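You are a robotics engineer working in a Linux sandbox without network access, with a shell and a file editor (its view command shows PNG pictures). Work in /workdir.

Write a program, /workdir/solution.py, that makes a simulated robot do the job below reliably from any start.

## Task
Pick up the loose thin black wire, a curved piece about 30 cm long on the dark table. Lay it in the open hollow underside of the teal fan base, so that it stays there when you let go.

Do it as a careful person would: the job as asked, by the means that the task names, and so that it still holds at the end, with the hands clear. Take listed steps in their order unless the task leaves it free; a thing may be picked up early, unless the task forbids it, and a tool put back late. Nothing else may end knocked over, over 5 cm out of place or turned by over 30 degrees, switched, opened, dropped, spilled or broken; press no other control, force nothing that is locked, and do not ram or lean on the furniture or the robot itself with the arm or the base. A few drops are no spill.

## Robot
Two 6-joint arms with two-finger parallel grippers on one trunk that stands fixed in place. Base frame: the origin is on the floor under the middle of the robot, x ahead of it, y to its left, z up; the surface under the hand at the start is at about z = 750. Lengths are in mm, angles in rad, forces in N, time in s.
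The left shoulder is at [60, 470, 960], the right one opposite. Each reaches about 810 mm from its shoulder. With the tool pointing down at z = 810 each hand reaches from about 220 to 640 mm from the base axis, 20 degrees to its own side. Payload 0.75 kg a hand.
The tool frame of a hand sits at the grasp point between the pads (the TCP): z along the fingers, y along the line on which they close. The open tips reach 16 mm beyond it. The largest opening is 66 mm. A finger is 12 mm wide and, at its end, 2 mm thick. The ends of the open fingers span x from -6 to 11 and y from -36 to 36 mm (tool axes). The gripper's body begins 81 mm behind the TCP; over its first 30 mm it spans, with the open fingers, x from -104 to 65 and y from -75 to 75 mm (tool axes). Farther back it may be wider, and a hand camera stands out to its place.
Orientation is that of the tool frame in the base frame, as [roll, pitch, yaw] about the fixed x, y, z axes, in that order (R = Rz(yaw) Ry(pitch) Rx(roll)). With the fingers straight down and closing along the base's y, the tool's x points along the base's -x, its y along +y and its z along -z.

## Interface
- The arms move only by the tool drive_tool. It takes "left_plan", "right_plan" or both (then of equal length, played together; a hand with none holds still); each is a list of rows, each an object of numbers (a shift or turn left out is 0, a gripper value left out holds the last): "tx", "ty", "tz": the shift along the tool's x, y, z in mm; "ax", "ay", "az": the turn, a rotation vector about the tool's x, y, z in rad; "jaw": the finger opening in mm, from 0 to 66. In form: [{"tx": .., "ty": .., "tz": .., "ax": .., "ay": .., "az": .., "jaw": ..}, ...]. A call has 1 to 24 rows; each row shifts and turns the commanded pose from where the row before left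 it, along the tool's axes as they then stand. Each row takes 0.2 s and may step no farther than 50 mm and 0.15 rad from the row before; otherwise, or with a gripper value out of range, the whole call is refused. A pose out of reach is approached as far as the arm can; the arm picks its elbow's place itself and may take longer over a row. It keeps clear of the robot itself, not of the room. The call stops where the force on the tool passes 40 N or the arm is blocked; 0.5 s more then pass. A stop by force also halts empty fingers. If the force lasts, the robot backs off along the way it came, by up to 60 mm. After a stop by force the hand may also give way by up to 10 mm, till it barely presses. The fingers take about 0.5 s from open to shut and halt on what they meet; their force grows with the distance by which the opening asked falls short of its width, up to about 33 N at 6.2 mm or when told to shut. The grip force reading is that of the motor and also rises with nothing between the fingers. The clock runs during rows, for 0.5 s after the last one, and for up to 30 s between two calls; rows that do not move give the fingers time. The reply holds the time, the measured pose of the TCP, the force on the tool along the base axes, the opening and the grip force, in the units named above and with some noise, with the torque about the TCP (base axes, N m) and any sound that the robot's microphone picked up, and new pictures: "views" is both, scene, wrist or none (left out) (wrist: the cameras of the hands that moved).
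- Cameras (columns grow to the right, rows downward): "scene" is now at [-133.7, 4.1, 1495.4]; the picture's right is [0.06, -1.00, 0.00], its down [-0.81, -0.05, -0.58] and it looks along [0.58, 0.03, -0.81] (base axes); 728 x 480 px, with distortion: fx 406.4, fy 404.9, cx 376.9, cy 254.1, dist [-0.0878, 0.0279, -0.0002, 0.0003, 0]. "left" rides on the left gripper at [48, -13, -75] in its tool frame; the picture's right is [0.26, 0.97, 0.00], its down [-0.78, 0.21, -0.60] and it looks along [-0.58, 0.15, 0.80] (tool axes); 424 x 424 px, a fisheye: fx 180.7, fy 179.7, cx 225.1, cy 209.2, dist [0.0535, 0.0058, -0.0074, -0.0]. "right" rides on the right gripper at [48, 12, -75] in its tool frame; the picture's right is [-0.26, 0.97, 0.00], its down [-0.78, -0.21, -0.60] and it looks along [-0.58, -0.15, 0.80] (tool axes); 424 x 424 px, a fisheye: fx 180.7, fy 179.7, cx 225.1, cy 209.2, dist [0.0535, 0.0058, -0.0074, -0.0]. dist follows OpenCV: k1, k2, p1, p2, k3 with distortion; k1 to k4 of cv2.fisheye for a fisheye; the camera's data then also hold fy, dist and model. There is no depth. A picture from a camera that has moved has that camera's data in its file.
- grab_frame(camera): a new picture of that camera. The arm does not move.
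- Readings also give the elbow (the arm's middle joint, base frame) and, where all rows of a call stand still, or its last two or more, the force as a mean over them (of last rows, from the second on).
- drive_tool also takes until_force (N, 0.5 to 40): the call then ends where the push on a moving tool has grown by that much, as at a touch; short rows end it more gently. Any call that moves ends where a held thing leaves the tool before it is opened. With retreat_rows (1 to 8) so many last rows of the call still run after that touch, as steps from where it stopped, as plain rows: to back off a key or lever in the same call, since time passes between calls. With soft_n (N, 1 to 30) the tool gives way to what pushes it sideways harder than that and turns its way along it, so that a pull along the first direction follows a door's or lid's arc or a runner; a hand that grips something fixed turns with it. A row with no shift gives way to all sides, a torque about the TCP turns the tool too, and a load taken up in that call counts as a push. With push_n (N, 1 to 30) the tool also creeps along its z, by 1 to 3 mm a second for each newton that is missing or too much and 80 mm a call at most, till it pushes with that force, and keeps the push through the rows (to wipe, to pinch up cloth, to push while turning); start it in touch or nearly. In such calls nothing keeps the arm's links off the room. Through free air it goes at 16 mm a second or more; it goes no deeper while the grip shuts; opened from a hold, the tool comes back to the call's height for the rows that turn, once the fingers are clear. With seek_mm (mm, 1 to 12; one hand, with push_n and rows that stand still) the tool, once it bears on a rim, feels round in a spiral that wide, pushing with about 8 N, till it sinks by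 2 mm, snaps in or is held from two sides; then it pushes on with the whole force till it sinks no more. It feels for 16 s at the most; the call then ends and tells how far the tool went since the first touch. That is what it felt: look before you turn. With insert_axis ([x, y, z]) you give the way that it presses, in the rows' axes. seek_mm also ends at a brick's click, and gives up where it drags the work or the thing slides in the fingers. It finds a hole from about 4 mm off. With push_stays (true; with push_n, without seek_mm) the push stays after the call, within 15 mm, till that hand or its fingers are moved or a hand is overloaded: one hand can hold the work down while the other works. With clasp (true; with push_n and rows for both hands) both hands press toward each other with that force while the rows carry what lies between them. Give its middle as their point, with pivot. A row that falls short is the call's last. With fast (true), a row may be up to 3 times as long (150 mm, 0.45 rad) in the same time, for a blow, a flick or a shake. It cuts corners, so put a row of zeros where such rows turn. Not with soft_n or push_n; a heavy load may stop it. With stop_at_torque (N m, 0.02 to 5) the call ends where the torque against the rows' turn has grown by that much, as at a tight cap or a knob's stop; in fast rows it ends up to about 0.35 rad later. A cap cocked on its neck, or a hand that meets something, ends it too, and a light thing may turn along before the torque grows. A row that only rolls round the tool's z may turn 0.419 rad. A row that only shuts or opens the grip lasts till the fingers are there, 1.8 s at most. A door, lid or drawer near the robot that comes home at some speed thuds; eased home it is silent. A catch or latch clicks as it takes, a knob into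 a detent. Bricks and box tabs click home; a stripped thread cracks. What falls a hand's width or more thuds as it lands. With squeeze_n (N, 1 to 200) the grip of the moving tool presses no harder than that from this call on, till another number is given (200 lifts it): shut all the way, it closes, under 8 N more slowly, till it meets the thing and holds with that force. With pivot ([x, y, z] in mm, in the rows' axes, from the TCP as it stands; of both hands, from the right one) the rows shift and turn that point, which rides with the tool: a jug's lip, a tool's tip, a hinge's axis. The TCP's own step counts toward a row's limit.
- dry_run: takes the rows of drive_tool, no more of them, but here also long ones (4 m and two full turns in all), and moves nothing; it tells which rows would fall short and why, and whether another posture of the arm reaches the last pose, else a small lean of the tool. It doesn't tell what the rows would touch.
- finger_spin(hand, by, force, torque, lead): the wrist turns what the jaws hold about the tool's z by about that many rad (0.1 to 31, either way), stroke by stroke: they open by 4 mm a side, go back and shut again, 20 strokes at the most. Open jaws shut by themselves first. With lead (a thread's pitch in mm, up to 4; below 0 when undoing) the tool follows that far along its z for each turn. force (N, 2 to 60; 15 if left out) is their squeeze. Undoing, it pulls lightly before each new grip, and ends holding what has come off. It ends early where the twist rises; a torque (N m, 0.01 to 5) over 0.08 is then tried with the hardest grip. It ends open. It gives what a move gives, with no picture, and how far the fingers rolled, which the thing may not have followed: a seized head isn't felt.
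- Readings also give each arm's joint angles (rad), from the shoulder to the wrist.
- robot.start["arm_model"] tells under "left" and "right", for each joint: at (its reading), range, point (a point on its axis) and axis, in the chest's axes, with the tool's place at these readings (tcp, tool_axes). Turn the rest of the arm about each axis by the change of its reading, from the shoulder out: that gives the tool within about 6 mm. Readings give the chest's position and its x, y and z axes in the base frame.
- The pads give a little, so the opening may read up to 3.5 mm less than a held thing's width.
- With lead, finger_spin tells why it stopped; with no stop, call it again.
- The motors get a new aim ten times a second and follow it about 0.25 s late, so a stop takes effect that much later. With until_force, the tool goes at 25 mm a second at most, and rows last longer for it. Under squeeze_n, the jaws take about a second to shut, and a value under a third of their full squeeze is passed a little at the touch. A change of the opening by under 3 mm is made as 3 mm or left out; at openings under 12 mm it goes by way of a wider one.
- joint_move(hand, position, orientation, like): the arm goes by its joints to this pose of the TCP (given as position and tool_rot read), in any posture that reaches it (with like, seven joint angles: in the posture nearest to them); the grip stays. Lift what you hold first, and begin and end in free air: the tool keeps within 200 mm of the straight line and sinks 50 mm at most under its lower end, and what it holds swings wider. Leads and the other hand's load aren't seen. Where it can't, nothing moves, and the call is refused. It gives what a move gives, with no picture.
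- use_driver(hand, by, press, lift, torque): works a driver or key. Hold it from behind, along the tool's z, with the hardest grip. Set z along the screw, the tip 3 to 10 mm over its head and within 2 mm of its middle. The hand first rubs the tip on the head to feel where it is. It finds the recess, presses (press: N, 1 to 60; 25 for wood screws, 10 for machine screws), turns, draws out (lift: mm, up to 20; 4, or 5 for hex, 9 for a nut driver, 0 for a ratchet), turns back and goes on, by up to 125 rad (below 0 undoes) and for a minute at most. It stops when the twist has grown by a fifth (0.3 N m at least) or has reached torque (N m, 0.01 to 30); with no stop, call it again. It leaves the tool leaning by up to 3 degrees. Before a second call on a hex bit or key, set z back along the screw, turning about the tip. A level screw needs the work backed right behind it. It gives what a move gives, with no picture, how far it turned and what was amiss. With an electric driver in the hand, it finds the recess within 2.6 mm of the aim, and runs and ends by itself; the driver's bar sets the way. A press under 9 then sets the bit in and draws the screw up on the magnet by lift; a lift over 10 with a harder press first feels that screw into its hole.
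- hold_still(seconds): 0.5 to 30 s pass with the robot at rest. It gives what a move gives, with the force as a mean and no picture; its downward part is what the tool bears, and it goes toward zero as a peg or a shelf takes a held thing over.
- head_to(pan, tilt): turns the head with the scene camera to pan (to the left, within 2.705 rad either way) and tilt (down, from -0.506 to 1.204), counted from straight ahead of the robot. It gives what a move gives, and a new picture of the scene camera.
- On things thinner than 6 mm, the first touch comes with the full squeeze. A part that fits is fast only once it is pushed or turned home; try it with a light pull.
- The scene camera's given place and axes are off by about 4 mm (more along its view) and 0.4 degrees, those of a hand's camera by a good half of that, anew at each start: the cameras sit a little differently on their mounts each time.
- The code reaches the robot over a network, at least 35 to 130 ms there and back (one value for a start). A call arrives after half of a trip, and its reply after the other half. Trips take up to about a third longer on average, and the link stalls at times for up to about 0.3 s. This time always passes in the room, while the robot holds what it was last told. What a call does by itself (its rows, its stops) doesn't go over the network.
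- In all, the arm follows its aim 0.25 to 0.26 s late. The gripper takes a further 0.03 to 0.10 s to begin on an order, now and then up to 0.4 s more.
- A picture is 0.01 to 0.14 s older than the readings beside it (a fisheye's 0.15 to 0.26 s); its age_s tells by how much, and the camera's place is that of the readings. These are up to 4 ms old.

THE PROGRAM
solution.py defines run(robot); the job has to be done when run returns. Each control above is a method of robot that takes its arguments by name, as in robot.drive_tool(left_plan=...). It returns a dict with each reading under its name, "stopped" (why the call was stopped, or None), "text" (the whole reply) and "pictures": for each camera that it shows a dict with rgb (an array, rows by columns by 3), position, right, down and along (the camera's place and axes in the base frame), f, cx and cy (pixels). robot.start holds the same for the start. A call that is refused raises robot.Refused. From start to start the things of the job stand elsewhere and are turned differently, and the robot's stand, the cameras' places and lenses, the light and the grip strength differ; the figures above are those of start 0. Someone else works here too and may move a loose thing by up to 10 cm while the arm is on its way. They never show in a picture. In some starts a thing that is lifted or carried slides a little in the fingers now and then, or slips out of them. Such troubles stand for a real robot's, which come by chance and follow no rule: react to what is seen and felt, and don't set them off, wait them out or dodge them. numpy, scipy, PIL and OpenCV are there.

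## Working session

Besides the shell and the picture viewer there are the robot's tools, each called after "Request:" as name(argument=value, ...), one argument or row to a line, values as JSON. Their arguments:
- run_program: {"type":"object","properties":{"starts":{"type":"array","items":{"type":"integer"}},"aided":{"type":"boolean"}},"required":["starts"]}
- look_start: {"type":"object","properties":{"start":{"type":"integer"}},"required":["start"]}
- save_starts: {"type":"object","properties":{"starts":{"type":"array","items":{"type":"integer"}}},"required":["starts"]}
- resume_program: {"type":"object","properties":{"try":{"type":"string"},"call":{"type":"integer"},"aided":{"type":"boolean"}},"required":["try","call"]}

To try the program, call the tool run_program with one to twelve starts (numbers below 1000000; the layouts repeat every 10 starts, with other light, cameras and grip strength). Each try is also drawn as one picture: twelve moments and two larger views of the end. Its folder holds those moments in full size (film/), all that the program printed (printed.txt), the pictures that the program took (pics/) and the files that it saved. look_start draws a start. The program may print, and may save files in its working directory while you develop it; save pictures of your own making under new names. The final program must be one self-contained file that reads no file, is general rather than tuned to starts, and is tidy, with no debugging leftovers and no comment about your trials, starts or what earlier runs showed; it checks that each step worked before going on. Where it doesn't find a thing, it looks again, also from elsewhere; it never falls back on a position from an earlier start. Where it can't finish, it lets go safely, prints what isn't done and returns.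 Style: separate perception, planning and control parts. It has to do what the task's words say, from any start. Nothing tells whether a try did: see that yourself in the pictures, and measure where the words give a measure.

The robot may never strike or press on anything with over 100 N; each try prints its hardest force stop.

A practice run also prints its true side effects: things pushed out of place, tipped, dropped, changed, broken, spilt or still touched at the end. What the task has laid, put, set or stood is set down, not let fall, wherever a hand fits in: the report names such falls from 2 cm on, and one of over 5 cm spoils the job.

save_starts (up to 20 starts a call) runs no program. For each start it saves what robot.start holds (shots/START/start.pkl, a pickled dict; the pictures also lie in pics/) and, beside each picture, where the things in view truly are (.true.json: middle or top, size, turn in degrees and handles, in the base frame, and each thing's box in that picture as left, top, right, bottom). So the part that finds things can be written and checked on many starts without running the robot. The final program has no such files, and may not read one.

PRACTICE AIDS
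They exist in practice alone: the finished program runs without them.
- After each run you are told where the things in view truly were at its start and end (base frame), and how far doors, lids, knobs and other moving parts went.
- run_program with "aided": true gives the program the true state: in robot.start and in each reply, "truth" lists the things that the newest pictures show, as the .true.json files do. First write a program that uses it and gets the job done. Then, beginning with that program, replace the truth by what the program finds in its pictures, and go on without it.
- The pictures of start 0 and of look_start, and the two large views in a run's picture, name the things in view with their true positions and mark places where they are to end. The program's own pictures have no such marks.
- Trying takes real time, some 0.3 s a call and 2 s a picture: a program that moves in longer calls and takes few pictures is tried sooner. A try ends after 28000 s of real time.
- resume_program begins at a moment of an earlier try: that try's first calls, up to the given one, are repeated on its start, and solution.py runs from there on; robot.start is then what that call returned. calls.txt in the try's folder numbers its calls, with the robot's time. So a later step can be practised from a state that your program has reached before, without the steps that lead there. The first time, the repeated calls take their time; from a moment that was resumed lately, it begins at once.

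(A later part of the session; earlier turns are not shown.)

```bash
cd /workdir && cat src/e_plan.py
```

```text
# ======================================================================================
# Planning
# ======================================================================================
# A pose is a row of six numbers: the fingertips' place, the horizontal vector by which the hand
# leans from upright (its length is the angle), and the hand's yaw. Paths run straight between poses.

FINGERS_DOWN = np.diag([-1.0, 1.0, -1.0])


def leaning(lean):
    return Rotation.from_rotvec(np.column_stack([-lean[:, 1], lean[:, 0], np.zeros(len(lean))]))


def tool_frames(poses):
    """The TCPs and the tool axes (as columns) of these poses."""
    poses = np.atleast_2d(poses)
    axes = (leaning(poses[:, 3:5]) * Rotation.from_rotvec(poses[:, 5:] * UP)).as_matrix() @ FINGERS_DOWN
    return poses[:, :3] - TIP * axes[:, :, 2], axes


def between(first, last, count):
    """count poses after first, up to last; the new axis comes before the last one."""
    share = np.arange(1, count + 1)[:, None] / count
    return first[..., None, :] * (1 - share) + last[..., None, :] * share


class Kinematics:
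    """One arm: a turning shoulder, two links and a spherical wrist."""

    def __init__(self, start, hand):
        model = start["arm_model"][hand]
        points = np.array(model["point"], float)
        upper = points[3] - points[1]
        self.shoulder = points[1] + start["chest position"]
        self.upper = np.linalg.norm(upper)
        self.fore = np.linalg.norm(points[5] - points[3])
        self.hand = np.linalg.norm(np.array(model["tcp"]) - points[5])
        slope = np.arctan2(np.cross(UP, upper) @ model["axis"][1], upper[2])
        self.steepest = model["range"][1][1] + slope - model["at"][1]
        self.most_bend, self.most_roll = model["range"][5][1], model["range"][6][1]

    def solve(self, tcp, axes):
        wrist = tcp - self.hand * axes[:, :, 2]
        x, y, z = (wrist - self.shoulder).T
        heading, span = np.arctan2(y, x), np.sqrt(x * x + y * y + z * z)
        slope = np.arctan2(np.hypot(x, y), z) - np.arccos(np.clip(
            (self.upper ** 2 + span ** 2 - self.fore ** 2) / (2 * self.upper * span), -1, 1))
        elbow = self.shoulder + self.upper * np.column_stack(
            [np.sin(slope) * np.cos(heading), np.sin(slope) * np.sin(heading), np.cos(slope)])
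        fore = unit(wrist - elbow)
        level = np.column_stack([-np.sin(heading), np.cos(heading), np.zeros(len(heading))])
        hinge = unit(np.cross(fore, axes[:, :, 2]))

        def angle(a, b, about):
            return np.arctan2(np.sum(np.cross(a, b) * about, 1), np.sum(a * b, 1))

        return dict(wrist=wrist, elbow=elbow, heading=heading, span=span, slope=slope,
                    twist=angle(level, hinge, fore), bend=angle(fore, axes[:, :, 2], hinge),
                    roll=angle(hinge, axes[:, :, 1], axes[:, :, 2]))

    def strain(self, poses):
        """By how much (roughly in mm) each pose lies outside what the arm reaches with ease.
        Near full stretch the joints' friction reads as a large force, so that is left out."""
        arm = self.solve(*tool_frames(poses))
        wound = np.abs(arm["heading"] - np.atleast_2d(poses)[:, 5])
        excess = [arm["span"] - (self.upper + self.fore - 32.0), 170.0 - arm["span"],
                  300.0 * (arm["slope"] - (self.steepest - 0.08)),
                  100.0 * (arm["bend"] - (self.most_bend - 0.3)), 100.0 * (0.25 - arm["bend"]),
                  100.0 * (np.abs(arm["twist"]) - 1.2),
                  100.0 * (np.maximum(np.abs(arm["roll"]), wound) - (self.most_roll - 0.25))]
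        return np.maximum(excess, 0.0).sum(0)

    def stretch(self, poses):
        """By how much the arm is longer than it need be to move smoothly."""
        return np.maximum(self.solve(*tool_frames(poses))["span"] - 0.89 * (self.upper + self.fore), 0.0)

    def pose_of(self, tcp, axes):
        back = -axes[:, 2]
        lean = unit(back[:2]) * np.arccos(np.clip(back[2], -1, 1))
        upright = leaning(lean[None]).as_matrix()[0].T @ axes @ FINGERS_DOWN
        arm = self.solve(tcp[None], axes[None])
        wound = arm["heading"][0] - arm["roll"][0]
        yaw = wound + wrapped(np.arctan2(upright[1, 0], upright[0, 0]) - wound)
        return np.array([*(tcp + TIP * axes[:, 2]), *lean, yaw])

    def heading_to(self, place):
        return np.arctan2(place[1] - self.shoulder[1], place[0] - self.shoulder[0])


def wrapped(angle):
    return (angle + np.pi) % (2.0 * np.pi) - np.pi


class Clearance:
    """How far the hand keeps from the fan base."""
    CELL, HALF = 4.0, 240.0

    def __init__(self):
        surface = [grid(*(np.arange(low, high, 3.0) for low, high in SWITCH))]
        tray = tray_rings(300)
        for rings in (np.concatenate([tray, tray[-1:] * [0, 0, 1]]), neck_rings(100)):
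            surface += [between(a, b, 40).reshape(-1, 3) for a, b in zip(rings[:-1], rings[1:])] + [rings[0]]
        free = np.ones((int(2 * self.HALF / self.CELL) + 1,) * 3, bool)
        free[self.cells(np.vstack(surface))] = False
        self.field = (ndimage.distance_transform_edt(free) * self.CELL).astype(np.float32)
        skins = []
        for box, spare in HAND:
            points = grid(*(np.linspace(low, high, int((high - low) / 18.0) + 2) for low, high in box))
            skin = points[((points == box[:, 0]) | (points == box[:, 1])).any(1)]
            skins.append(np.column_stack([skin, np.full(len(skin), spare)]))
        self.skin, self.spare = np.vstack(skins)[:, :3], np.vstack(skins)[:, 3]

    def cells(self, local):
        index = np.rint((np.clip(local, -self.HALF, self.HALF) + self.HALF) / self.CELL).astype(int)
        return index[..., 0], index[..., 1], index[..., 2]

    def of_points(self, base, points):
        return self.field[self.cells(base.local(points))]

    def hand_points(self, poses):
        tcp, axes = tool_frames(poses)
        return tcp[:, None] + self.skin @ axes.transpose(0, 2, 1)

    def of_hand(self, base, kinematics, poses):
        arm = kinematics.solve(*tool_frames(poses))
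        forearm = self.of_points(base, between(arm["elbow"], arm["wrist"], 8)).min(1) - 45.0
        return np.minimum((self.of_points(base, self.hand_points(poses)) + self.spare).min(1), forearm)


def minimise(cost, centre, spread, rounds=14, count=160):
    """Cross-entropy search. cost takes rows of unknowns; returns the best row and its cost."""
    random = np.random.default_rng(0)
    rows = np.vstack([centre, centre + spread * random.standard_normal((2 * count, len(centre)))])
    for _ in range(rounds):
        costs = cost(rows)
        best = rows[np.argsort(costs)[:count // 8]]
        scatter = 1.8 * np.cov(best.T) + np.diag((0.01 * np.asarray(spread)) ** 2)
        rows = np.vstack([best, random.multivariate_normal(best.mean(0), scatter, count)])
    return best[0], costs.min()


# The fingertips' way into the hollow: places (ahead of the fan base's middle, to its left, above
# the table), each with the slack by which it may give way to reach and clearance. The heights
# grow by the given share of the length that hangs from the fingers.
LAY_STOPS = np.array([
    [[64.0, 0.0, 150.0], [14.0, 5.0, 4.0]],      # the hanging wire has passed over the rim
    [[70.0, 0.0, 55.0], [3.0, 3.0, 2.0]],        # its ends hang just above the hollow's floor
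    [[68.0, 0.0, 66.0], [6.0, 6.0, 4.0]],        # they have settled behind the switch
    [[64.0, 0.0, 66.0], [10.0, 10.0, 4.5]]])     # the whole wire lies in the hollow
# A hand that cannot get behind the switch comes straight down over the trough in front of it.
# Ends that caught behind the switch would tip the rest of the wire out over the low rim.
TROUGH_STOPS = np.array([
    LAY_STOPS[0],
    [[100.0, 0.0, 55.0], [3.0, 3.0, 2.0]],
    [[111.0, 0.0, 62.0], [2.0, 4.0, 4.0]],
    [[98.0, 0.0, 66.0], [3.0, 8.0, 4.5]]])
HANG_SHARES = np.array([1.0, 1.0, 0.5, 0.0])
# A wire held near one end lands long before its tail does. The hand first holds back, so that
# the long end still comes down behind the switch.
LONG_HANG = 240.0
LONG_HANG_SHIFTS = np.array([0.0, -0.4, -0.4, 0.4])
SWITCH_FRONT = 101.0
OVER_HOLLOW = np.array([120.0, 52.0])            # the farthest that a stop may give way

# hang: the longer length of wire from the fingers; tail: 1 if the shorter one leaves them in the
# direction of the hand's yaw, else -1.
Grip = namedtuple("Grip", "pose hang tail")


class LayPlan(namedtuple("LayPlan", "poses clearance strain cost")):
    def is_safe(self):
        return self.clearance >= 15.0 and self.strain <= 10.0


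def plan_lay(base, kinematics, clearance, hang, tail):
    """The poses that lower the hanging wire into the hollow, with the hand leaning and turned
    so that it keeps clear of the rim and within the arm's reach."""
    heading = kinematics.heading_to(base.spot(*LAY_STOPS[-1, 0]))

    def posed(rows):
        return np.column_stack([base.spot(*rows[:, :3].T).T, rows[:, 3:]])

    def measures(ways):
        poses = ways.reshape(-1, 6)
        return (clearance.of_hand(base, kinematics, poses).reshape(len(ways), -1).min(1),
                kinematics.strain(poses).reshape(len(ways), -1).max(1))

    def hazard(ways):
        gap, strain = measures(ways)
        return np.maximum([32.0, 22.0, 18.0] - gap[:, None], 0.0) @ [2.0, 4.0, 30.0] + 10.0 * strain

    def settle(stops, stop, yaw, guess, neighbours, **effort):
        """The best row for one stop, given the rows of the stops next to it."""
        place, slack = stops[stop]
        place = place + hang * HANG_SHARES[stop] * UP

        def cost(rows):
            poses = posed(rows)
            total = (hazard(poses[:, None]) + np.sum(((rows[:, :3] - place) / slack) ** 2, 1)
                     + 6.0 * np.sum(rows[:, 3:5] ** 2, 1) + 6.0 * (rows[:, 5] - yaw) ** 2
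                     + 0.3 * kinematics.stretch(poses)
                     + 20.0 * np.maximum(np.abs(rows[:, :2]) - OVER_HOLLOW, 0.0).sum(1))
            for other in neighbours:
                total += hazard(between(poses, posed(other[None]), 6)[:, :-1])
                total += 20.0 * np.sum((rows[:, 3:] - other[3:]) ** 2, 1)
            return total

        start = np.array([*(place + slack * [1.5, 0.0, 2.5]), *guess])
        return minimise(cost, start, np.array([*2 * slack, 0.3, 0.3, 0.4]), **effort)

    def outward(yaw):
        """A short tail sticks out sideways. It must land neither in the neck nor beyond the low rim."""
        return tail * np.cos(yaw - base.yaw)

    # The fingers close across the tray, so that the wire curls across it too.
    last, ends = len(LAY_STOPS) - 1, []
    for flip in (0.0, np.pi):
        yaw = heading + wrapped(base.yaw + flip - heading)
        stops = LAY_STOPS.copy()
        ahead = np.clip(hang - WIRE_LENGTH / 2.0, 0.0, 60.0) * (0.12 - 0.22 * outward(yaw))
        stops[:, 0, 0] += ahead * (LONG_HANG_SHIFTS if hang > LONG_HANG else 1.0)
        ends.append((*settle(stops, last, yaw, [0.0, 0.0, yaw], [], rounds=24, count=280), yaw, stops))
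    row, total, yaw, stops = min(ends, key=lambda end: end[1])
    if row[0] > SWITCH_FRONT:
        stops = TROUGH_STOPS
        row, total = settle(stops, last, yaw, row[3:], [], rounds=24, count=280)
        total += 40.0 + 30.0 * outward(yaw)
    rows = [row]
    for stop in range(last - 1, -1, -1):
        rows.insert(0, settle(stops, stop, yaw, rows[0][3:], rows[:1])[0])
    for stop in (2, 1, 0):
        rows[stop], least = settle(stops, stop, yaw, rows[stop][3:], rows[max(stop - 1, 0):stop] + [rows[stop + 1]])
        total += least
    poses = posed(np.array(rows))
    gap, strain = measures(between(poses[:-1], poses[1:], 6).reshape(1, -1, 6))
    return LayPlan(poses, gap[0], strain[0], total)


def plan_carry(first, last, hang, base, kinematics, clearance):
    """The poses that bring the hanging wire over the hollow: straight, or round the high rim."""
    ways = [np.array([last])]
    for side in (-185.0, 185.0):
        beside = 0.3 * first + 0.7 * last
        beside[:3] = base.spot(70.0, side, last[2] - TABLE_Z)
        ways.append(np.array([beside, last]))

    def cost(way):
        poses = between(np.vstack([first, way[:-1]]), way, 24).reshape(-1, 6)
        gap = clearance.of_points(base, poses[:, None, :3] - np.array([[hang], [hang - 40.0]]) * UP).min()
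        return (length_of(np.vstack([first, way])[:, :3]) + 30.0 * max(35.0 - gap, 0.0)
                + 20.0 * kinematics.strain(poses).max())

    return min(ways, key=cost)


def course_of(line):
    """The arc length and the direction at each point of a wire's line."""
    arc = np.concatenate([[0.0], np.cumsum(np.linalg.norm(np.diff(line, axis=0), axis=1))])
    along = ndimage.gaussian_filter1d(np.gradient(line, axis=0), 2.0, axis=0, mode="nearest")
    return arc, np.arctan2(along[:, 1], along[:, 0])


def plan_grips(wire, base, kinematics, clearance, tail_costs, failures):
    """Ways to pinch the wire as near its middle as there is room for, the best first.
    Upright fingers pinch more surely, which counts for more after each failure."""
    arc, direction = course_of(wire.line)
    unseen = max(WIRE_LENGTH - arc[-1], 0.0)
    grips, costs, lean_cost = [], [], 60.0 + 150.0 * failures
    for index in np.flatnonzero((arc > 8.0) & (arc < arc[-1] - 8.0))[::2]:
        place, along = wire.line[index], direction[index]
        heading = kinematics.heading_to(place)
        hang = max(arc[index], arc[-1] - arc[index]) + unseen
        for flip in (0.0, np.pi):
            yaw = heading + wrapped(along + flip - heading)
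            tail = 1 if (arc[index] > arc[-1] / 2.0) == (flip == 0.0) else -1
            for lean in (0.0, -0.2, 0.2, -0.4, 0.4):      # only along the wire: both tips stay down
                pose = np.array([*place[:2], TABLE_Z, lean * np.cos(along), lean * np.sin(along), yaw])
                grips.append(Grip(pose, hang, tail))
                costs.append(0.5 * hang + lean_cost * abs(lean) + 2.0 * abs(yaw - heading) + tail_costs[tail])
    if not grips:
        return []
    poses = np.array([grip.pose for grip in grips])
    way = np.stack([backed_off(poses, distance) for distance in (0.0, 30.0, 60.0, 110.0, 160.0)], 1).reshape(-1, 6)
    gap = clearance.of_hand(base, kinematics, way).reshape(len(poses), -1).min(1)
    strain = kinematics.strain(way).reshape(len(poses), -1).max(1)
    plate_gap = poses[:, 0] + 60.0 * poses[:, 3] - (kinematics.shoulder[0] + PLATE_AHEAD)
    costs = costs + 3.0 * np.maximum(32.0 - gap, 0.0) + 3.0 * np.maximum(PLATE_ROOM - plate_gap, 0.0) + 5.0 * strain
    return [grips[k] for k in np.argsort(costs) if gap[k] > 18.0 and strain[k] < 12.0]


def corrected(poses, offset, kinematics):
    """The poses to command so that a hand which stands off its readings truly takes these."""
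    shift, turn = offset
    return [kinematics.pose_of(pose[:3] - shift - TIP * axes[:, 2], axes)
            for pose, axes in zip(poses, turn.T @ tool_frames(poses)[1])]


def backed_off(poses, distance):
    """The poses drawn back along the fingers."""
    result = np.array(poses, float)
    result[..., :3] -= distance * tool_frames(poses)[1][:, :, 2].reshape(result[..., :3].shape)
    return result


def plan_survey(points, eye, base, kinematics, clearance, tried):
    """A pose from which the hand's camera sees these points of the table past its fingers,
    unlike the poses tried already. eye is that camera's view in tool axes."""
    middle = 0.5 * (points.min(0) + points.max(0))
    heading = kinematics.heading_to(middle)
    poses = np.array([[middle[0] + ahead * np.cos(yaw), middle[1] + ahead * np.sin(yaw), TABLE_Z + height,
                       lean * np.cos(yaw), lean * np.sin(yaw), yaw]
                      for yaw in heading + np.linspace(-2.4, 2.4, 25) for ahead in np.arange(-40.0, 161.0, 25.0)
                      for height in (140.0, 180.0, 220.0, 260.0) for lean in (0.0, 0.3)])
    tcp, axes = tool_frames(poses)
    seen = (points[None, ::3] - tcp[:, None]) @ axes
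    margin = eye.sample(ndimage.distance_transform_edt(np.pad(eye.clear, 1))[1:-1, 1:-1], eye.project(seen))
    plate_gap = poses[:, 0] - (kinematics.shoulder[0] + PLATE_AHEAD)
    costs = (6.0 * np.maximum(32.0 - margin, 0.0).mean(1) + 0.1 * np.linalg.norm(seen - eye.position, axis=2).mean(1)
             + 3.0 * np.abs(poses[:, 5] - heading) + 10.0 * np.linalg.norm(poses[:, 3:5], axis=1)
             + 5.0 * kinematics.strain(poses) + np.maximum(PLATE_ROOM - plate_gap, 0.0)
             + 5.0 * np.maximum(55.0 - clearance.of_hand(base, kinematics, poses), 0.0))
    for pose in tried:
        costs += 25.0 * np.maximum(0.7 - np.abs(poses[:, 5] - pose[5]), 0.0)
    return poses[costs.argmin()]
```

```bash
cd /workdir && cat src/f_control.py src/g_job.py
```

```text
# ======================================================================================
# Control
# ======================================================================================

TRAVEL_HEIGHT = 260.0
STRAIGHT_ELBOW = 0.4
BENT_ARM = [0.0, 0.0, 0.0, 1.6, 0.0, 1.6, 0.0]       # joint angles with the hand ahead, pointing down
SIGHT_OPENING = 34.0         # the hand's camera sees the wire between the fingers
TOUCH_OPENING = 18.0         # both fingertips get down to the table even if the hand is a little askew
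PINCH_OPENING = 1.35         # a full squeeze can press the wire into a pad, where it then clings
RELEASE_OPENING = 16.0
FIRM, EMPTY, SHUT = 0.9, 0.35, 12.0      # grip forces in N


class Setback(Exception):
    """A step has failed. The job can be taken up again."""


class Slip(Setback):
    """The wire has left the fingers."""


class NotDone(Exception):
    """The job cannot go on."""


class Rig:
    """The robot with its newest readings, and its cameras."""

    def __init__(self, robot):
        self.robot = robot
        self.readings = dict(robot.start)
        self.arms = {hand: Arm(self, hand) for hand in ("left", "right")}

    def call(self, control, **arguments):
        reply = getattr(self.robot, control)(**arguments)
        self.readings.update(reply)
        return reply

    def look(self, camera):
        """A new view, with the robot's own parts masked."""
        picture = self.call("grab_frame", camera=camera)["pictures"][camera]
        bodies = []
        for hand, arm in self.arms.items():
            bodies += arm.finger_corners() + (arm.own_corners() if hand == camera else arm.link_corners())
        shoulder = self.arms["left"].kinematics.shoulder
        bodies += [grid([-300, shoulder[0] + PLATE_AHEAD], [y, y + 100], [shoulder[2] - PLATE_BELOW])
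                   for y in range(-700, 700, 100)]
        return view_past(picture, bodies)

    def face(self, place):
        """Turn the head toward a place on the table."""
        x, y, z = np.array([*place[:2], TABLE_Z]) - self.robot.start["pictures"]["scene"]["position"]
        self.call("head_to", pan=float(np.arctan2(y, x)),
                  tilt=float(np.clip(np.arctan2(-z, np.hypot(x, y)), 0.3, 1.15)))


class Arm:
    """Moves one hand through poses."""

    def __init__(self, rig, hand):
        self.rig, self.hand = rig, hand
        self.kinematics = Kinematics(rig.readings, hand)
        tcp, axes = self.frame()
        own_view = view_past(rig.readings["pictures"][hand], self.finger_corners() + self.own_corners())
        self.eye = own_view.moved(tcp, -tcp, axes.T)

    def reading(self, name):
        return np.array(self.rig.readings[f"{self.hand}_{name}"], float)

    def frame(self):
        return self.reading("position"), Rotation.from_euler("xyz", self.reading("tool_rot")).as_matrix()

    def pose(self):
        return self.kinematics.pose_of(*self.frame())

    def finger_corners(self):
        tcp, axes = self.frame()
        return [tcp + corners @ axes.T for corners in finger_bodies(float(self.reading("width")))]

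    def own_corners(self):
        """What of the hand, apart from the fingers, shows in its own camera."""
        tcp, axes = self.frame()
        return [tcp + grid([-110, 20], [y, y + 50], [-110, -62]) @ axes.T for y in (-75, -25, 25)]

    def link_corners(self):
        """The hand and the arm's links as other cameras see them."""
        tcp, axes = self.frame()
        cube = grid([-48, 48], [-48, 48], [-48, 48])
        shoulder, elbow = self.kinematics.shoulder, self.reading("elbow")
        wrist = tcp - self.kinematics.hand * axes[:, 2]
        return ([tcp + grid(*(box + [-8, 8])) @ axes.T for box, _ in HAND[3:]]
                + [np.vstack([cube + elbow, cube + wrist]), np.vstack([cube + elbow, cube + shoulder]),
                   shoulder + grid([-110, 110], [-110, 110], [-PLATE_BELOW, 30])])

    def drive(self, rows, **options):
        """Returns why the call was stopped, or None."""
        return self.rig.call("drive_tool", **{f"{self.hand}_plan": rows}, **options)["stopped"]

    def rows_through(self, poses):
        tcps, axes = tool_frames(np.vstack([self.pose(), poses]))
        rows = []
        for k in range(len(poses)):
            shift = (tcps[k + 1] - tcps[k]) @ axes[k]
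            spin = Rotation.from_matrix(axes[k].T @ axes[k + 1]).as_rotvec()
            rows.append(dict(zip(("tx", "ty", "tz", "ax", "ay", "az"), map(float, [*shift, *spin]))))
        return rows

    def can_pass(self, goals):
        """Whether the arm can go through these poses, clear of the robot's own body."""
        poses = between(np.vstack([self.pose(), goals[:-1]]), np.array(goals), 6).reshape(-1, 6)
        return "fall short" not in self.rig.robot.dry_run(**{f"{self.hand}_plan": self.rows_through(poses)})["text"]

    def move(self, goal, step=30.0, turn=0.11, within=25.0, jaw=None, stops=0):
        """Go straight to a pose. The soft joints fall short of a command, so the rest of the way
        is sent again. More than the given number of stops, or staying far off, is a setback."""
        for _ in range(5 + stops):
            here = self.pose()
            count = 1 + int(max(np.linalg.norm(goal[:3] - here[:3]) / step, np.linalg.norm(goal[3:] - here[3:]) / turn))
            rows = self.rows_through(between(here, goal, count)[:24])
            if jaw is not None:
                rows[0]["jaw"], jaw = float(jaw), None
            stopped = self.drive(rows)
            if stopped and "left the tool" in stopped:      # also told when the fingers only settle
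                squeeze = self.squeeze()
                if squeeze < EMPTY or squeeze > SHUT and self.tips_look_bare():
                    raise Slip("the wire slipped out of the fingers")
            elif stopped:
                stops -= 1
                if stops < 0:
                    raise Setback(f"the {self.hand} arm was stopped ({stopped})")
            off = self.pose() - goal
            if np.linalg.norm(off[:3]) < within and np.linalg.norm(off[3:]) < 0.04 + within / 200.0:
                return
        if np.linalg.norm(off[:3]) > within + 20.0:
            raise Setback(f"the {self.hand} hand did not reach its goal")

    def at_height(self, height, pose=None):
        pose = np.array(self.pose() if pose is None else pose)
        pose[2] = TABLE_Z + height
        return pose

    def is_up(self):
        return self.pose()[2] > TABLE_Z + TRAVEL_HEIGHT - 25.0

    def swing_to(self, goal):
        """Go to a pose by the joints. A straight move can bend a stretched elbow the wrong way."""
        tcp, axes = tool_frames(goal)
        with suppress(self.rig.robot.Refused):
            self.rig.call("joint_move", hand=self.hand, position=tcp[0].tolist(), like=BENT_ARM,
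                          orientation=Rotation.from_matrix(axes[0]).as_euler("xyz").tolist())

    def travel(self, goal, jaw=None):
        """Take the hand to a pose by way of a height that clears everything on the table."""
        height = max(TRAVEL_HEIGHT, goal[2] - TABLE_Z)
        if not self.is_up():
            self.move(self.at_height(TRAVEL_HEIGHT), within=40.0, stops=2)
        self.move(self.at_height(height, goal), step=38.0, turn=0.13, within=40.0, jaw=jaw, stops=1)
        if goal[2] < TABLE_Z + height:
            self.move(goal)

    def park(self, height=310.0):
        """Take the hand out of the head camera's view of the table."""
        shoulder = self.kinematics.shoulder
        rest = np.array([shoulder[0] + 300.0, 1.05 * shoulder[1], TABLE_Z + height, 0.0, 0.0, 0.0])
        if self.reading("joint angles")[3] < STRAIGHT_ELBOW and self.is_up():
            self.swing_to(rest)
        if np.linalg.norm(self.pose()[:3] - rest[:3]) > 70.0:
            self.travel(rest)

    def open_to(self, opening):
        for _ in range(3):
            self.drive([{"jaw": float(opening)}] + [{}] * 3)
            if self.reading("width") > opening - 5.0:
                return
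        raise NotDone("the fingers do not open")

    def shut(self):
        self.drive([{"jaw": 0.0}] * 4)

    def touch_table(self):
        """Feel down along the fingers; False if they meet something else or nothing.
        The joints' friction can read like a light touch, so a high stop is tried with more force."""
        for force in (4.0, 11.0, 11.0):
            before = self.pose()[2]
            touched = self.drive([{"tz": 3.0}] * 8, until_force=force)
            height = self.pose()[2]
            if touched and (height < TABLE_Z + 3.0 or force > 4.0 and before - height < 2.0):
                return height < TABLE_Z + 10.0
        return False

    def pinch(self):
        """Close the fingers on the wire; False if it is not between them. They stop up to a
        millimetre off what is asked, so they close anew until they press it."""
        for opening in np.linspace(11.0, 7.0, 7):
            self.drive([{"jaw": PINCH_OPENING}] * 4)
            width, force = self.reading("width"), self.reading("grip_force")
            if force > SHUT and width < 0.5:
                self.shut()
                return True
            if force < FIRM and width < PINCH_OPENING - 0.25:
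                return False
            if force > FIRM and (width < 2.2 or opening < 9.0):      # two strands are thicker
                return True
            self.drive([{"jaw": float(opening)}] * 3)
        return False

    def squeeze(self):
        """The mean force of the grip, which is next to nothing when a light pinch is empty."""
        forces = []
        for _ in range(3):
            shut = self.reading("grip_force") > SHUT and self.reading("width") < 0.5
            self.drive([{"jaw": 0.0} if shut else {}])
            forces.append(self.reading("grip_force"))
        return np.mean(forces)

    def strand_at_tips(self, grey):
        """How plainly this picture of its own camera shows a strand at either fingertip."""
        reach = float(self.reading("width")) / 2.0
        return max(strand_at_tip(grey, self.eye.project([6.0, y, TIP])) for y in (-reach, reach))

    def tips_look_bare(self):
        return self.strand_at_tips(self.rig.look(self.hand).rgb.mean(2)) < 0.15

    def wire_clings(self):
        """Whether the wire hangs on one of the slightly open fingers: it then moves with that
        finger as they open wider."""
        before = self.rig.look(self.hand)
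        self.open_to(50.0)
        return self.strand_at_tips(darkened(before, self.rig.look(self.hand))) > 0.105


ATTEMPTS = 7
TABLE_CORNERS = (170.0, -700.0), (760.0, 700.0)
TABLE_PLACES = [(430.0, 100.0), (430.0, -250.0), (430.0, 420.0), (620.0, 0.0)]      # where the head looks
NEAR_PLACES = [(300.0, 200.0), (300.0, -50.0), (320.0, 420.0), (500.0, 330.0), (480.0, -80.0)]   # and a hand


class Job:
    """Finds, picks up and lays in the wire, and checks each of these steps."""

    def __init__(self, robot):
        self.rig = Rig(robot)
        self.clearance = Clearance()
        self.arm = self.base = self.tail_costs = None
        self.grip = None            # how the wire is pinched, while the fingers hold it
        self.way_out = []           # the poses by which the hand came into a narrow place
        self.trail = None           # where the wire has lain or may have fallen
        self.blanks = []            # where the fingers found no wire

    def do(self):
        trouble = None
        for _ in range(ATTEMPTS):
            try:
                self.withdraw()
                self.find_base()
                if self.grip is None:
                    self.choose_arm()
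                    self.pick_up(self.find_wire())
                self.lay_in()
                self.inspect()
                return
            except Setback as setback:
                trouble = setback
                print(f"Trying again: {setback}.")
                if isinstance(setback, Slip) and self.grip is not None:
                    self.grip, self.trail = None, resample(np.array([self.grip.pose, self.arm.pose()])[:, :3], 40.0)
        raise NotDone(trouble)

    # ---- Looking ---------------------------------------------------------------------

    def find_base(self):
        for arm in self.rig.arms.values():
            if arm is self.arm and self.grip is not None:
                arm.park(self.grip.hang + 170.0)
            else:
                arm.park()
        for place in TABLE_PLACES:
            self.rig.face(place)
            self.base = find_base(self.rig.look("scene"))
            if self.base is not None:
                return
        raise NotDone("the fan base is not to be seen")

    def base_has_moved(self, view):
        """Whether a picture of the head camera speaks against the fan base's known pose."""
        if not faces_base(view, self.base):
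            return False
        seen, match = track_base(view, self.base)
        return match < 0.6 or np.abs(seen.place(RIM) - self.base.place(RIM)).max() > 15.0

    def choose_arm(self):
        """Take the arm on the fan base's side, or the other one if that cannot reach into it."""
        for arm in sorted(self.rig.arms.values(), key=lambda arm: -self.base.y * arm.kinematics.shoulder[1]):
            plans = {tail: plan_lay(self.base, arm.kinematics, self.clearance, 0.62 * WIRE_LENGTH, tail)
                     for tail in (1, -1)}
            if any(plan.is_safe() for plan in plans.values()):
                least = min(plan.cost for plan in plans.values())
                self.arm = arm
                self.tail_costs = {tail: min(plan.cost - least, 25.0) for tail, plan in plans.items()}
                return
        raise NotDone("no hand can reach into the fan base's hollow")

    def strands_in(self, camera, low, high, cell):
        view = self.rig.look(camera)
        for part in (TRAY, NECK):
            view.hide(self.base.place(part))
        return view, list(filter(self.may_be_wire, wires_on_table(view, low, high, cell)))

    def may_be_wire(self, wire):
        """Seams and the rims of other things show like short pieces of the wire, so these count
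        only near where it has been."""
        near = self.trail is None or distance_to(wire, self.trail) < 120.0
        return wire.worth > 200.0 or near and all(distance_to(wire, [blank]) > 12.0 for blank in self.blanks)

    def courses(self):
        """Points of the table that are worth a look with the hand's camera, the likeliest first."""
        for place in TABLE_PLACES:
            self.arm.park()
            self.rig.face(place)
            course = likely_course(*self.strands_in("scene", *TABLE_CORNERS, 1.8))
            if course is not None:
                yield course
        for x, y, *_ in NEAR_PLACES if self.trail is None else resample(self.trail, 130.0):
            yield grid(x + np.linspace(-70, 70, 5), y + np.linspace(-90, 90, 5), [TABLE_Z])

    def find_wire(self):
        """Search till the wire is plain to see. A crumpled one may show only in pieces: then the
        likeliest piece will do."""
        pieces = []
        for course in self.courses():
            pieces += self.trace(course)
            plain = list(filter(is_plain, pieces))
            if plain:
                return max(plain, key=lambda wire: length_of(wire.line))
        if not pieces:
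            raise NotDone("the wire is not to be seen on the table")
        return max(pieces, key=likeness)

    def trace(self, course):
        """Follow up a course with the hand's camera, till the whole wire is seen.
        Returns the strands that are like it."""
        pieces, tried = [], []
        while course is not None and len(tried) < 4:
            tried.append(plan_survey(course, self.arm.eye, self.base, self.arm.kinematics, self.clearance, tried))
            self.arm.travel(tried[-1], jaw=66.0)
            middle = course.mean(0)
            view, wires = self.strands_in(self.arm.hand, middle - 280.0, middle + 280.0, 1.2)
            wires.sort(key=likeness, reverse=True)
            pieces += [wire for wire in wires if likeness(wire) > 2.2 and wire.worth > 40.0]
            course = likely_course(view, wires)
            if any(is_plain(wire) and length_of(wire.line) > 0.9 * WIRE_LENGTH for wire in pieces):
                break
        return pieces

    # ---- Picking up ------------------------------------------------------------------

    def choose_grip(self, wire):
        grips = plan_grips(wire, self.base, self.arm.kinematics, self.clearance, self.tail_costs, len(self.blanks))
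        for grip in grips[:60:3]:
            deeper = grip.pose - [4.0, 0.0, 6.0, 0.0, 0.0, 0.0]
            if self.arm.can_pass([self.arm.at_height(TRAVEL_HEIGHT, grip.pose), backed_off(deeper, 110.0), deeper]):
                return grip
        self.blanks.append(wire.line[len(wire.line) // 2])
        raise Setback("the hand finds no room to grip the wire")

    def pick_up(self, wire):
        arm = self.arm
        self.trail = wire.line
        grip = self.choose_grip(wire)
        arm.travel(backed_off(grip.pose, 150.0), jaw=SIGHT_OPENING)
        if self.base_has_moved(self.rig.look("scene")):
            raise Setback("the fan base has been moved")
        self.way_out = [backed_off(grip.pose, 150.0)]
        wire, pose = self.take_hold(wire, grip.pose)
        self.grip = grip._replace(pose=pose)
        arm.move(backed_off(pose, 70.0), step=10.0)
        self.way_out = []
        arm.move(arm.at_height(grip.hang + 140.0), step=25.0)
        view = self.rig.look("scene")
        squeeze = arm.squeeze()
        if squeeze < EMPTY or squeeze > SHUT and wire_shift(view, wire, wire.line.mean(0), 200.0, 1.8) is not None:
            raise Slip("the wire stayed behind")
        if self.base_has_moved(view):
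            raise Setback("the fan base has been moved")

    def take_hold(self, wire, pose):
        """Aim with the hand's camera and pinch, till the wire is held. Returns the wire and the
        pose as they were last aimed at."""
        arm = self.arm
        for misses in range(4):
            for distance, cell in ((60.0, 0.9), (20.0, 0.7)):
                arm.move(backed_off(pose, distance), step=15.0, within=6.0, jaw=SIGHT_OPENING)
                shift = wire_shift(self.rig.look(arm.hand), wire, pose[:3], 85.0, cell)
                if shift is None:
                    if misses and self.came_along(pose):
                        return wire, pose
                    raise Setback("the wire is not where it was seen")
                wire, pose = wire._replace(line=wire.line + shift), pose + [*shift, 0.0, 0.0, 0.0]
            if self.lift_off(pose):
                return wire, pose
        self.blanks.append(pose[:3])
        raise Setback("the fingers get no hold of the wire")

    def lift_off(self, pose):
        """Pinch the wire and lift it a little. If it is not held firmly, put it down again."""
        arm = self.arm
        arm.move(backed_off(pose, 12.0), step=8.0, within=4.0, jaw=TOUCH_OPENING)
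        pinched = arm.touch_table() and arm.pinch()
        with suppress(Slip):
            arm.move(backed_off(pose, 28.0), step=6.0, within=12.0)
            if pinched and arm.squeeze() > 0.8 * FIRM:
                return True
        arm.move(backed_off(pose, 12.0), step=8.0, within=6.0)
        arm.open_to(RELEASE_OPENING)
        return False

    def came_along(self, pose):
        """Whether a wire that is missing after a pinch clings to a pad. The fingers shut on it;
        it then stays at their tips as they rise."""
        arm, seen = self.arm, []
        arm.shut()
        for distance in (70.0, 110.0, 150.0):
            arm.move(backed_off(pose, distance), step=15.0)
            seen.append(arm.strand_at_tips(self.rig.look(arm.hand).rgb.mean(2)))
        return np.mean(seen) > 0.14

    # ---- Laying in -------------------------------------------------------------------

    def lay_in(self):
        arm, kinematics = self.arm, self.arm.kinematics
        plan = plan_lay(self.base, kinematics, self.clearance, self.grip.hang, self.grip.tail)
        if not plan.is_safe():
            raise Setback("the hand cannot reach into the hollow")
        for pose in plan_carry(arm.pose(), plan.poses[0], self.grip.hang, self.base, kinematics, self.clearance):
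            arm.move(pose, step=22.0, turn=0.09, stops=1)
        way = self.approach(plan.poses)
        for _ in range(6):
            if self.set_down(way):
                return
            arm.shut()          # a squeeze lets the wire spring off the pad that it clings to
            way = way[-4:]
        raise NotDone("the wire clings to a finger")

    def approach(self, stops):
        """Come down over the hollow till the hand's camera has confirmed where it is.
        Returns the rest of the way, corrected for how the hand truly stands."""
        arm, kinematics = self.arm, self.arm.kinematics
        self.way_out = [stops[0]]
        offset = hand_offset(self.sight(), self.base, arm.pose()[:3])
        way = between(stops[1:-1], stops[2:], 3).reshape(-1, 6)
        pose = stops[1] if offset is None else corrected(stops[1:2], offset, kinematics)[0]
        for k, gap in enumerate(self.clearance.of_hand(self.base, kinematics, way[:3])):
            arm.move(pose, step=12.0, turn=0.05, within=10.0)
            self.way_out.append(pose)
            view = self.sight()
            offset = hand_offset(view, self.base, arm.pose()[:3])
            if offset is not None:
                return corrected(way[k:], offset, kinematics)
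            if gap < 55.0 or faces_base(view, self.base):
                break
            pose = way[k]
        raise Setback("the fan base is not where it was seen")

    def sight(self):
        """A view from the hand, with a check that the fingers still hold the wire."""
        if self.arm.squeeze() < EMPTY and self.arm.tips_look_bare():
            raise Slip("the wire slipped out of the fingers")
        return self.rig.look(self.arm.hand)

    def set_down(self, way):
        """Lower the wire along these poses, let go and come up a little. Returns whether the wire
        has left the fingers."""
        arm, depth = self.arm, len(self.way_out) + len(way) - 4
        with suppress(Slip):
            for pose in way:
                arm.move(pose, step=6.0, turn=0.03, within=9.0)
                self.way_out.append(pose)
        arm.open_to(RELEASE_OPENING)
        self.grip = None
        self.withdraw(depth)
        return not arm.wire_clings()

    def inspect(self):
        """Get clear, and check from the hand and from the head that none of the wire has come out
        over the rim."""
        middle = self.base.spot(60.0, 0.0, 0.0)
        self.trail = self.base.place(RIM)
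        hangs_out = hangs_over_rim(self.rig.look(self.arm.hand), self.base, self.arm.pose()[:3])
        wires = self.strands_in(self.arm.hand, middle - 240.0, middle + 240.0, 1.2)[1]
        self.withdraw()
        self.arm.park()
        wires += self.strands_in("scene", middle - 300.0, middle + 300.0, 1.8)[1]
        for wire in filter(is_plain, wires):
            if distance_to(wire, self.base.place(RIM)) < 45.0:
                self.trail = wire.line
                raise Setback("the wire has not stayed in the hollow")
        if hangs_out:
            raise NotDone("a piece too short to be gripped hangs over the rim")

    # ---- Getting clear ---------------------------------------------------------------

    def withdraw(self, left=0):
        """Leave a narrow place by the way in, till so many of its poses are left."""
        while len(self.way_out) > left:
            self.arm.move(self.way_out[-1], step=8.0, turn=0.04, within=12.0, stops=3)
            self.way_out.pop()

    def give_up(self):
        """Get clear, and put back on the table what the fingers still hold."""
        self.withdraw()
        if self.grip is not None:
            arm, grip = self.arm, self.grip
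            arm.move(arm.at_height(grip.hang + 150.0), stops=2)
            arm.move(arm.at_height(grip.hang + 150.0, grip.pose), step=22.0, stops=2)
            arm.move(backed_off(grip.pose, 18.0), step=12.0, within=8.0, stops=1)
            arm.open_to(SIGHT_OPENING)
        if self.arm is not None:
            self.arm.park()


def run(robot):
    job = Job(robot)
    try:
        job.do()
    except (NotDone, robot.Refused) as reason:
        print(f"Not done: the wire is not known to lie in the fan base, because {reason}.")
        with suppress(Setback, NotDone, robot.Refused):
            job.give_up()
```

```bash
cd /workdir && for f in t41 t43 t50 t52 side ends2; do echo "=== $f"; cat tmp/$f.py; done; echo "=== hook_view"; cat tmp/hook_view.py; echo "=== dev"; cat tmp/dev.py
```

```text
=== t41
import sys,re,numpy as np
B={0:(562,151,-7),1:(535,103,172),2:(474,188,-176),3:(547,140,-176),4:(544,145,-11),5:(481,188,166),6:(476,138,-7),7:(428,46,83),8:(473,180,-89),9:(516,193,3)}
for d in sys.argv[1:]:
    s=int(d.split('start')[-1]);bx,by,yw=B[s%10];yw=np.radians(yw);c,sn=np.cos(yw),np.sin(yw)
    L=open(d+'/log.txt').read().split('\n')
    k=[i for i,l in enumerate(L) if l.startswith('OFFSET')][0]
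    print(d)
    for l in L[k-7:]:
        m=re.match(r'\s+t=(\S+) l n=(\d+) (\[.*?\]) F=.* w=(\S+)',l)
        if m and m.group(2)!='1':
            p=eval(m.group(3));dx,dy=p[0]-bx,p[1]-by
            print('   ',m.group(1),[round(dx*c+dy*sn),round(-dx*sn+dy*c),round(p[2]-750)],'lean',round(p[3]*c+p[4]*sn,2),round(-p[3]*sn+p[4]*c,2),'yaw',round((p[5]-yw+np.pi)%(2*np.pi)-np.pi,2),m.group(4))
            if float(m.group(4))>10: break
        elif l.startswith('TRUE'): print('      ',l[l.index('local'):l.index('base')])
        elif l.startswith('OFFSET'): print('      ',l)
=== t43
import sys,pickle,numpy as np,importlib.util
import os;os.chdir('/workdir');os.system('cat src/[a-g]_*.py > tmp/cur.py')
spec=importlib.util.spec_from_file_location('s','/workdir/tmp/cur.py');S=importlib.util.module_from_spec(spec);spec.loader.exec_module(S)
B={0:(562,151,-7),1:(535,103,172),2:(474,188,-176),3:(547,140,-176),4:(544,145,-11),5:(481,188,166),6:(476,138,-7),7:(428,46,83),8:(473,180,-89),9:(516,193,3)}
import glob
st=pickle.load(open(sorted(glob.glob('shots/*/start.pkl'))[0],'rb'))
K=S.Kinematics(st,'left');C=S.Clearance()
for l in map(int,sys.argv[1:]):
    x,y,yw=B[l];b=S.Base(x,y,np.radians(yw));c,s=np.cos(b.yaw),np.sin(b.yaw)
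    for tail in (1,-1):
        p=S.plan_lay(b,K,C,280.,tail)
        print(l,tail,f'gap {p.clearance:.0f} strain {p.strain:.0f} cost {p.cost:.0f} out {tail*np.cos(p.poses[-1,5]-b.yaw):.1f}',[(round((q[0]-x)*c+(q[1]-y)*s),round(-(q[0]-x)*s+(q[1]-y)*c),round(q[2]-750),round(q[3]*c+q[4]*s,2).item()) for q in p.poses])
=== t50
import sys,pickle,numpy as np,importlib.util,glob,os
os.chdir('/workdir');os.system('cat src/[a-g]_*.py > tmp/cur.py')
spec=importlib.util.spec_from_file_location('s','/workdir/tmp/cur.py');S=importlib.util.module_from_spec(spec);spec.loader.exec_module(S)
B={0:(562,151,-7),1:(535,103,172),2:(474,188,-176),3:(547,140,-176),4:(544,145,-11),5:(481,188,166),6:(476,138,-7),7:(428,46,83),8:(473,180,-89),9:(516,193,3)}
st=pickle.load(open(sorted(glob.glob('shots/*/start.pkl'))[0],'rb'))
K=S.Kinematics(st,'left');C=S.Clearance()
print(K.upper,K.fore,K.hand,K.shoulder,K.most_roll,K.most_bend)
l=int(sys.argv[1]);x,y,yw=B[l];b=S.Base(x,y,np.radians(yw));c,s=np.cos(b.yaw),np.sin(b.yaw)
O=S.grid(np.arange(-0.7,0.,.04),np.arange(-0.2,0.7,.06),np.arange(-1.0,0.7,.15))
O=O[np.hypot(O[:,0],O[:,1])<1.35]
W=np.column_stack([O[:,0]*c-O[:,1]*s,O[:,0]*s+O[:,1]*c,O[:,2]+b.yaw])
for h in (90,100,112):
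  for a in (55,70,85,100):
    out=[]
    for lf in (-40,-20,0,25):
        P=np.column_stack([np.tile(b.spot(a,lf,h),(len(W),1)),W]);ok=K.strain(P)<1
        g=C.of_hand(b,K,P[ok]);k=g.argmax()
        out.append(f'{g[k]:4.0f} {np.round(O[ok][k],1).tolist()}'.ljust(26))
    print(h,a,*out)
=== t52
import sys,pickle,numpy as np,importlib.util,glob,os
os.chdir('/workdir')
spec=importlib.util.spec_from_file_location('s','/workdir/tmp/cur.py');S=importlib.util.module_from_spec(spec);spec.loader.exec_module(S)
B={0:(562,151,-7),4:(544,145,-11)}
st=pickle.load(open(sorted(glob.glob('shots/*/start.pkl'))[0],'rb'))
K=S.Kinematics(st,'left');C=S.Clearance()
part=np.concatenate([[i]*int((lambda p:((p==b[:,0])|(p==b[:,1])).any(1).sum())(S.grid(*(np.linspace(lo,hi,int((hi-lo)/18.)+2) for lo,hi in b)))) for i,(b,_) in enumerate(S.HAND)])
for l in B:
    x,y,yw=B[l];b=S.Base(x,y,np.radians(yw));c,s=np.cos(b.yaw),np.sin(b.yaw)
    p=S.plan_lay(b,K,C,190.,-1)
    for q in p.poses:
        pts=C.hand_points(q[None])[0];g=C.of_points(b,pts)+C.spare;arm=K.solve(*S.tool_frames(q))
        fore=C.of_points(b,S.between(arm['elbow'],arm['wrist'],8)).min()-45
        print(l,[round((q[0]-x)*c+(q[1]-y)*s),round(-(q[0]-x)*s+(q[1]-y)*c),round(q[2]-750)],np.round([q[3]*c+q[4]*s,-q[3]*s+q[4]*c,q[5]-b.yaw],2),[int(g[part==i].min()) for i in range(len(S.HAND))],int(fore),'span',int(arm['span'][0]),C.skin[g.argmin()])
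=== side
"""Rows of the viewer's pictures, one row a run."""
import sys,glob,cv2,numpy as np,os
rows=[]
n=int(os.environ.get('N',7));box=[int(v) for v in os.environ.get('BOX','165,20,295,170').split(',')];sc=float(os.environ.get('SC',2))
for d in sys.argv[1:]:
    fs=sorted(glob.glob(d+'/pics/*_right.png'))[1:]
    pick=[int(v) for v in os.environ['PICK'].split(',')] if 'PICK' in os.environ else range(len(fs))[-n:]
    t=[]
    for k in pick:
        f=fs[k];im=cv2.imread(f)[box[1]:box[3],box[0]:box[2]];im=(255*(im/255.)**.75).astype(np.uint8)
        im=cv2.resize(im,None,fx=sc,fy=sc,interpolation=cv2.INTER_CUBIC);cv2.putText(im,d.split('start')[-1]+' '+os.path.basename(f)[:3],(3,13),0,.45,(0,255,255),1);t.append(im)
    rows.append(np.hstack(t))
cv2.imwrite('tmp/m.png',np.vstack(rows))
=== ends2
"""One tile a try: the head's view where the hollow faces the robot, else the hand's."""
import sys,glob,os,cv2,numpy as np
sys.path.insert(0,'/workdir/tmp');import ends as E
t=[]
for d in sorted(glob.glob(f'runs/{sys.argv[1]}_start*')):
    s=int(d.split('start')[-1]);b=E.B[s%10];base=E.S.Base(b[0],b[1],np.radians(b[2]))
    f=sorted(glob.glob(d+('/pics/*_scene.png' if np.cos(base.yaw)<0.5 else '/pics/*_left.png')))[-1]
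    im=E.crop(f,base,320);cv2.putText(im,f'{s} {os.path.basename(f)[:-4]}',(4,16),0,.55,(0,255,255),1);t.append(im)
while len(t)%5: t.append(np.zeros_like(t[0]))
cv2.imwrite('tmp/m.png',np.vstack([np.hstack(t[i:i+5]) for i in range(0,len(t),5)]))
=== hook_view

# ---- viewer (dev only)
def _viewer(job):
    arm=job.rig.arms['right'];b=job.base;k=arm.kinematics
    want,target=b.spot(115.,-235.,165.),b.spot(105.,0.,50.)
    def cost(rows):
        tcp,axes=tool_frames(rows);cam=tcp+axes@arm.eye.position
        px=arm.eye.project(np.einsum('bi,bij->bj',target-tcp,axes))
        return (np.sum((cam-want)**2*[1,1,1],1)/400+np.sum((px-[225,110])**2,1)/900+10*k.strain(rows)+.3*k.stretch(rows)
                +np.maximum(TABLE_Z+125-rows[:,2],0)+np.maximum(75-job.clearance.of_hand(b,k,rows),0))
    best=min((minimise(cost,np.array([*want,-.3,-.6,y]),np.array([40,40,40,.4,.4,.7]),rounds=30) for y in (-1.5,0,1.5,2.8)),key=lambda r:r[1])
    print('VIEWER',np.round(best[0],2),best[1])
    arm.travel(best[0],jaw=66.)
_lay=Job.lay_in
def _lay_in(self):
    if not _T.get('v'): _viewer(self);_T['v']=1
    _lay(self)
Job.lay_in=_lay_in
_sd=Job.set_down
def _set_down(self,way):
    _T['film']=1
    r=_sd(self,way)
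    _T['film']=0
    return r
Job.set_down=_set_down
def _snap(s,*a):
    if _T.get('film') and s.hand=='left': s.rig.look('right')
_wrap(Arm,'move',_snap);_wrap(Arm,'open_to',_snap)
=== dev


# ---- DEV hooks
import sys as _sys
_n=[0];_T={};_print=print;_log=open('log.txt','w',buffering=1)
def print(*a):
    _print(*a,file=_log)
    if str(a[0]).startswith(('Not done','Trying')): _print(*a)
def show(view,wires,base,extra=None):
    im=(255*(view.rgb/255)**.7).astype(np.uint8);im[view.clear==0]=(im[view.clear==0]*[.6,.6,1]).astype(np.uint8)
    for k,w in enumerate(wires[:4]): cv2.polylines(im,[(view.project(w.line)+[3,3]).astype(np.int32)],False,(255,0,0) if k==0 else (255,255,0),1)
    if base is not None:
        for a in view.project(base.place(base_contour(view,base)[0])): cv2.circle(im,tuple(np.clip(a,-999,999).astype(int)),1,(255,0,255),-1)
    _n[0]+=1;cv2.imwrite(f'dbg{_n[0]:02d}.png',im[...,::-1])
    if wires: print('WIRES',_n[0],[f"{length_of(w.line):.0f}/{w.worth:.0f}/{w.contrast:.2f}" for w in wires[:4]])
_call=Rig.call
def _logged(self,control,**a):
    r=_call(self,control,**a)
    for t in (self.robot.start.get('truth') or [])+(r.get('truth') or []):
        if t['name']=='fan base': _T['b']=t
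    if control=='drive_tool':
        h='left' if 'left_plan' in a else 'right'
        print(f"  t={r['time_s']:.1f} {h[0]} n={len(a[h+'_plan'])} {np.round(self.arms[h].pose(),2).tolist()} F={r[h+'_ft_force']} w={r[h+'_width']} g={r[h+'_grip_force']}",('STOP '+r['stopped']) if r['stopped'] else '',[l for l in r['text'].split('\n') if 'sound' in l or 'heard' in l or 'short' in l] or '')
    if control=='grab_frame':
        _T['k']=_T.get('k',0)+1
        import pickle
        pickle.dump(({k:v for k,v in self.readings.items() if k not in('pictures','text')},r['pictures'],r.get('truth')),open(f"look{_T['k']:02d}.pkl",'wb'))
        for t in r.get('truth') or []:
            if t['name']=='black wire' and 'b' in _T:
                b=_T['b'];Q=Rotation.from_euler('z',b['yaw'],degrees=True).as_matrix();f=lambda P:np.round((np.array(P)-[*b['centre'][:2],750])@Q).astype(int).tolist()
                print('TRUE look',_T['k'],a['camera'],t['centre'],'local',f(t['centre']),f(t['corners']),t['top_z']-750,'base',b['centre'],b['yaw'])
    return r
Rig.call=_logged
def _wrap(cls,name,after=None,before=None):
    old=getattr(cls,name)
    def new(self,*a,**k):
        if before: before(self,*a)
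        r=old(self,*a,**k)
        if after: after(self,r,*a)
        return r
    setattr(cls,name,new)
_wrap(Job,'choose_grip',lambda s,g,*a:print('GRIP',np.round(g.pose,2),g[1:],s.tail_costs))
_wrap(Arm,'squeeze',lambda s,r:print('squeeze',s.reading('width'),r))
_wrap(Arm,'strand_at_tips',lambda s,r,*a:print('CHECK tips',round(r,3)))
_wrap(Arm,'open_to',None,lambda s,o:o==RELEASE_OPENING and s.rig.look(s.hand))
_hand_offset=hand_offset
def hand_offset(*a):
    o=_hand_offset(*a)
    print("OFFSET", o and (np.round(o[0], 1), np.round(Rotation.from_matrix(o[1]).as_rotvec(degrees=True), 1)))
    return o
```

```bash
cd /workdir && ls runs | tail -30; ls runs/046_start6164; cat runs/046_start6164/printed.txt | head -40; cat tmp/cur.py | head -30; cat tmp/devlib.py | head -60
```

```text
045_start150
045_start151
045_start152
045_start153
045_start154
045_start155
045_start156
045_start157
045_start158
045_start159
046_start10168
046_start11169
046_start2160
046_start3161
046_start4162
046_start5163
046_start6164
046_start7165
046_start8166
046_start9167
047_start144
047_start154
047_start6164
048_start6164
049_start144
050_start6164
051_start6164
052_start6164
053_start6164
054_start6164
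calls.txt
film
film.png
pics
printed.txt
solution.py
Not done: the wire is not known to lie in the fan base, because a piece too short to be gripped hangs over the rim.
"""Pick up the loose black wire and lay it in the hollow underside of the teal fan base.

The file has four parts: shapes, perception, planning and control.
Lengths are in mm and angles in rad, in the robot's base frame unless said otherwise.
"""
from collections import namedtuple
from contextlib import suppress
from itertools import combinations, product

import cv2
import numpy as np
from scipy import ndimage, sparse
from scipy.optimize import least_squares
from scipy.sparse import csgraph
from scipy.spatial import cKDTree
from scipy.spatial.transform import Rotation

# ======================================================================================
# Shapes
# ======================================================================================

TABLE_Z = 750.0
WIRE_LENGTH = 330.0
TIP = 16.0                   # how far the fingertips reach beyond the TCP
UP = np.array([0.0, 0.0, 1.0])

# The fan base rests on the end of its neck and on the low wall of its tray. Its own axes:
# X runs down the slope of the tray, Y across it, Z out of the hollow.
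BASE_TILT = np.radians(44.0)
BASE_MIDDLE_Z = TABLE_Z + 35.0
import numpy as np, cv2, pickle
from scipy.spatial.transform import Rotation as Rot
def down(yaw):
    return Rot.from_euler('z',yaw).as_matrix()@np.diag([-1.,1,-1])
class Arm:
    def __init__(s,robot,hand):
        s.r=robot;s.h=hand;s.last=robot.start
    @property
    def p(s): return np.array(s.last[s.h+'_position'],float)
    @property
    def R(s): return Rot.from_euler('xyz',s.last[s.h+'_tool_rot']).as_matrix()
    def drive(s,rows,**k):
        s.last=s.r.drive_tool(**{s.h+'_plan':rows},**k)
        L=s.last;h=s.h
        print(f"t={L['time_s']:.1f} {h} p={L[h+'_position']} r={L[h+'_tool_rot']} F={L[h+'_ft_force']} w={L[h+'_width']} g={L[h+'_grip_force']} stop={L['stopped']}")
        return s.last
    def rows(s,p,R,step=30,turn=0.12,jaw=None):
        p0,R0=s.p,s.R
        rv=Rot.from_matrix(R0.T@R).as_rotvec()
        n=int(max(1,np.ceil(np.linalg.norm(p-p0)/step),np.ceil(np.linalg.norm(rv)/turn)))
        out=[];Rc=R0
        for i in range(n):
            t=Rc.T@(p-p0)/n
            row=dict(tx=t[0],ty=t[1],tz=t[2],ax=rv[0]/n,ay=rv[1]/n,az=rv[2]/n)
            row={a:float(b) for a,b in row.items()}
            if jaw is not None: row['jaw']=jaw
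            out.append(row);Rc=Rc@Rot.from_rotvec(rv/n).as_matrix()
        return out
    def go(s,p,R=None,step=30,turn=0.12,jaw=None,**k):
        R=s.R if R is None else R
        print('go',np.round(p,1),np.round(Rot.from_matrix(R).as_euler('xyz'),3))
        rows=s.rows(np.array(p,float),R,step,turn,jaw)
        while len(rows)>24:
            s.drive(rows[:24]);rows=s.rows(np.array(p,float),R,step,turn,jaw)
        return s.drive(rows,**k)
```

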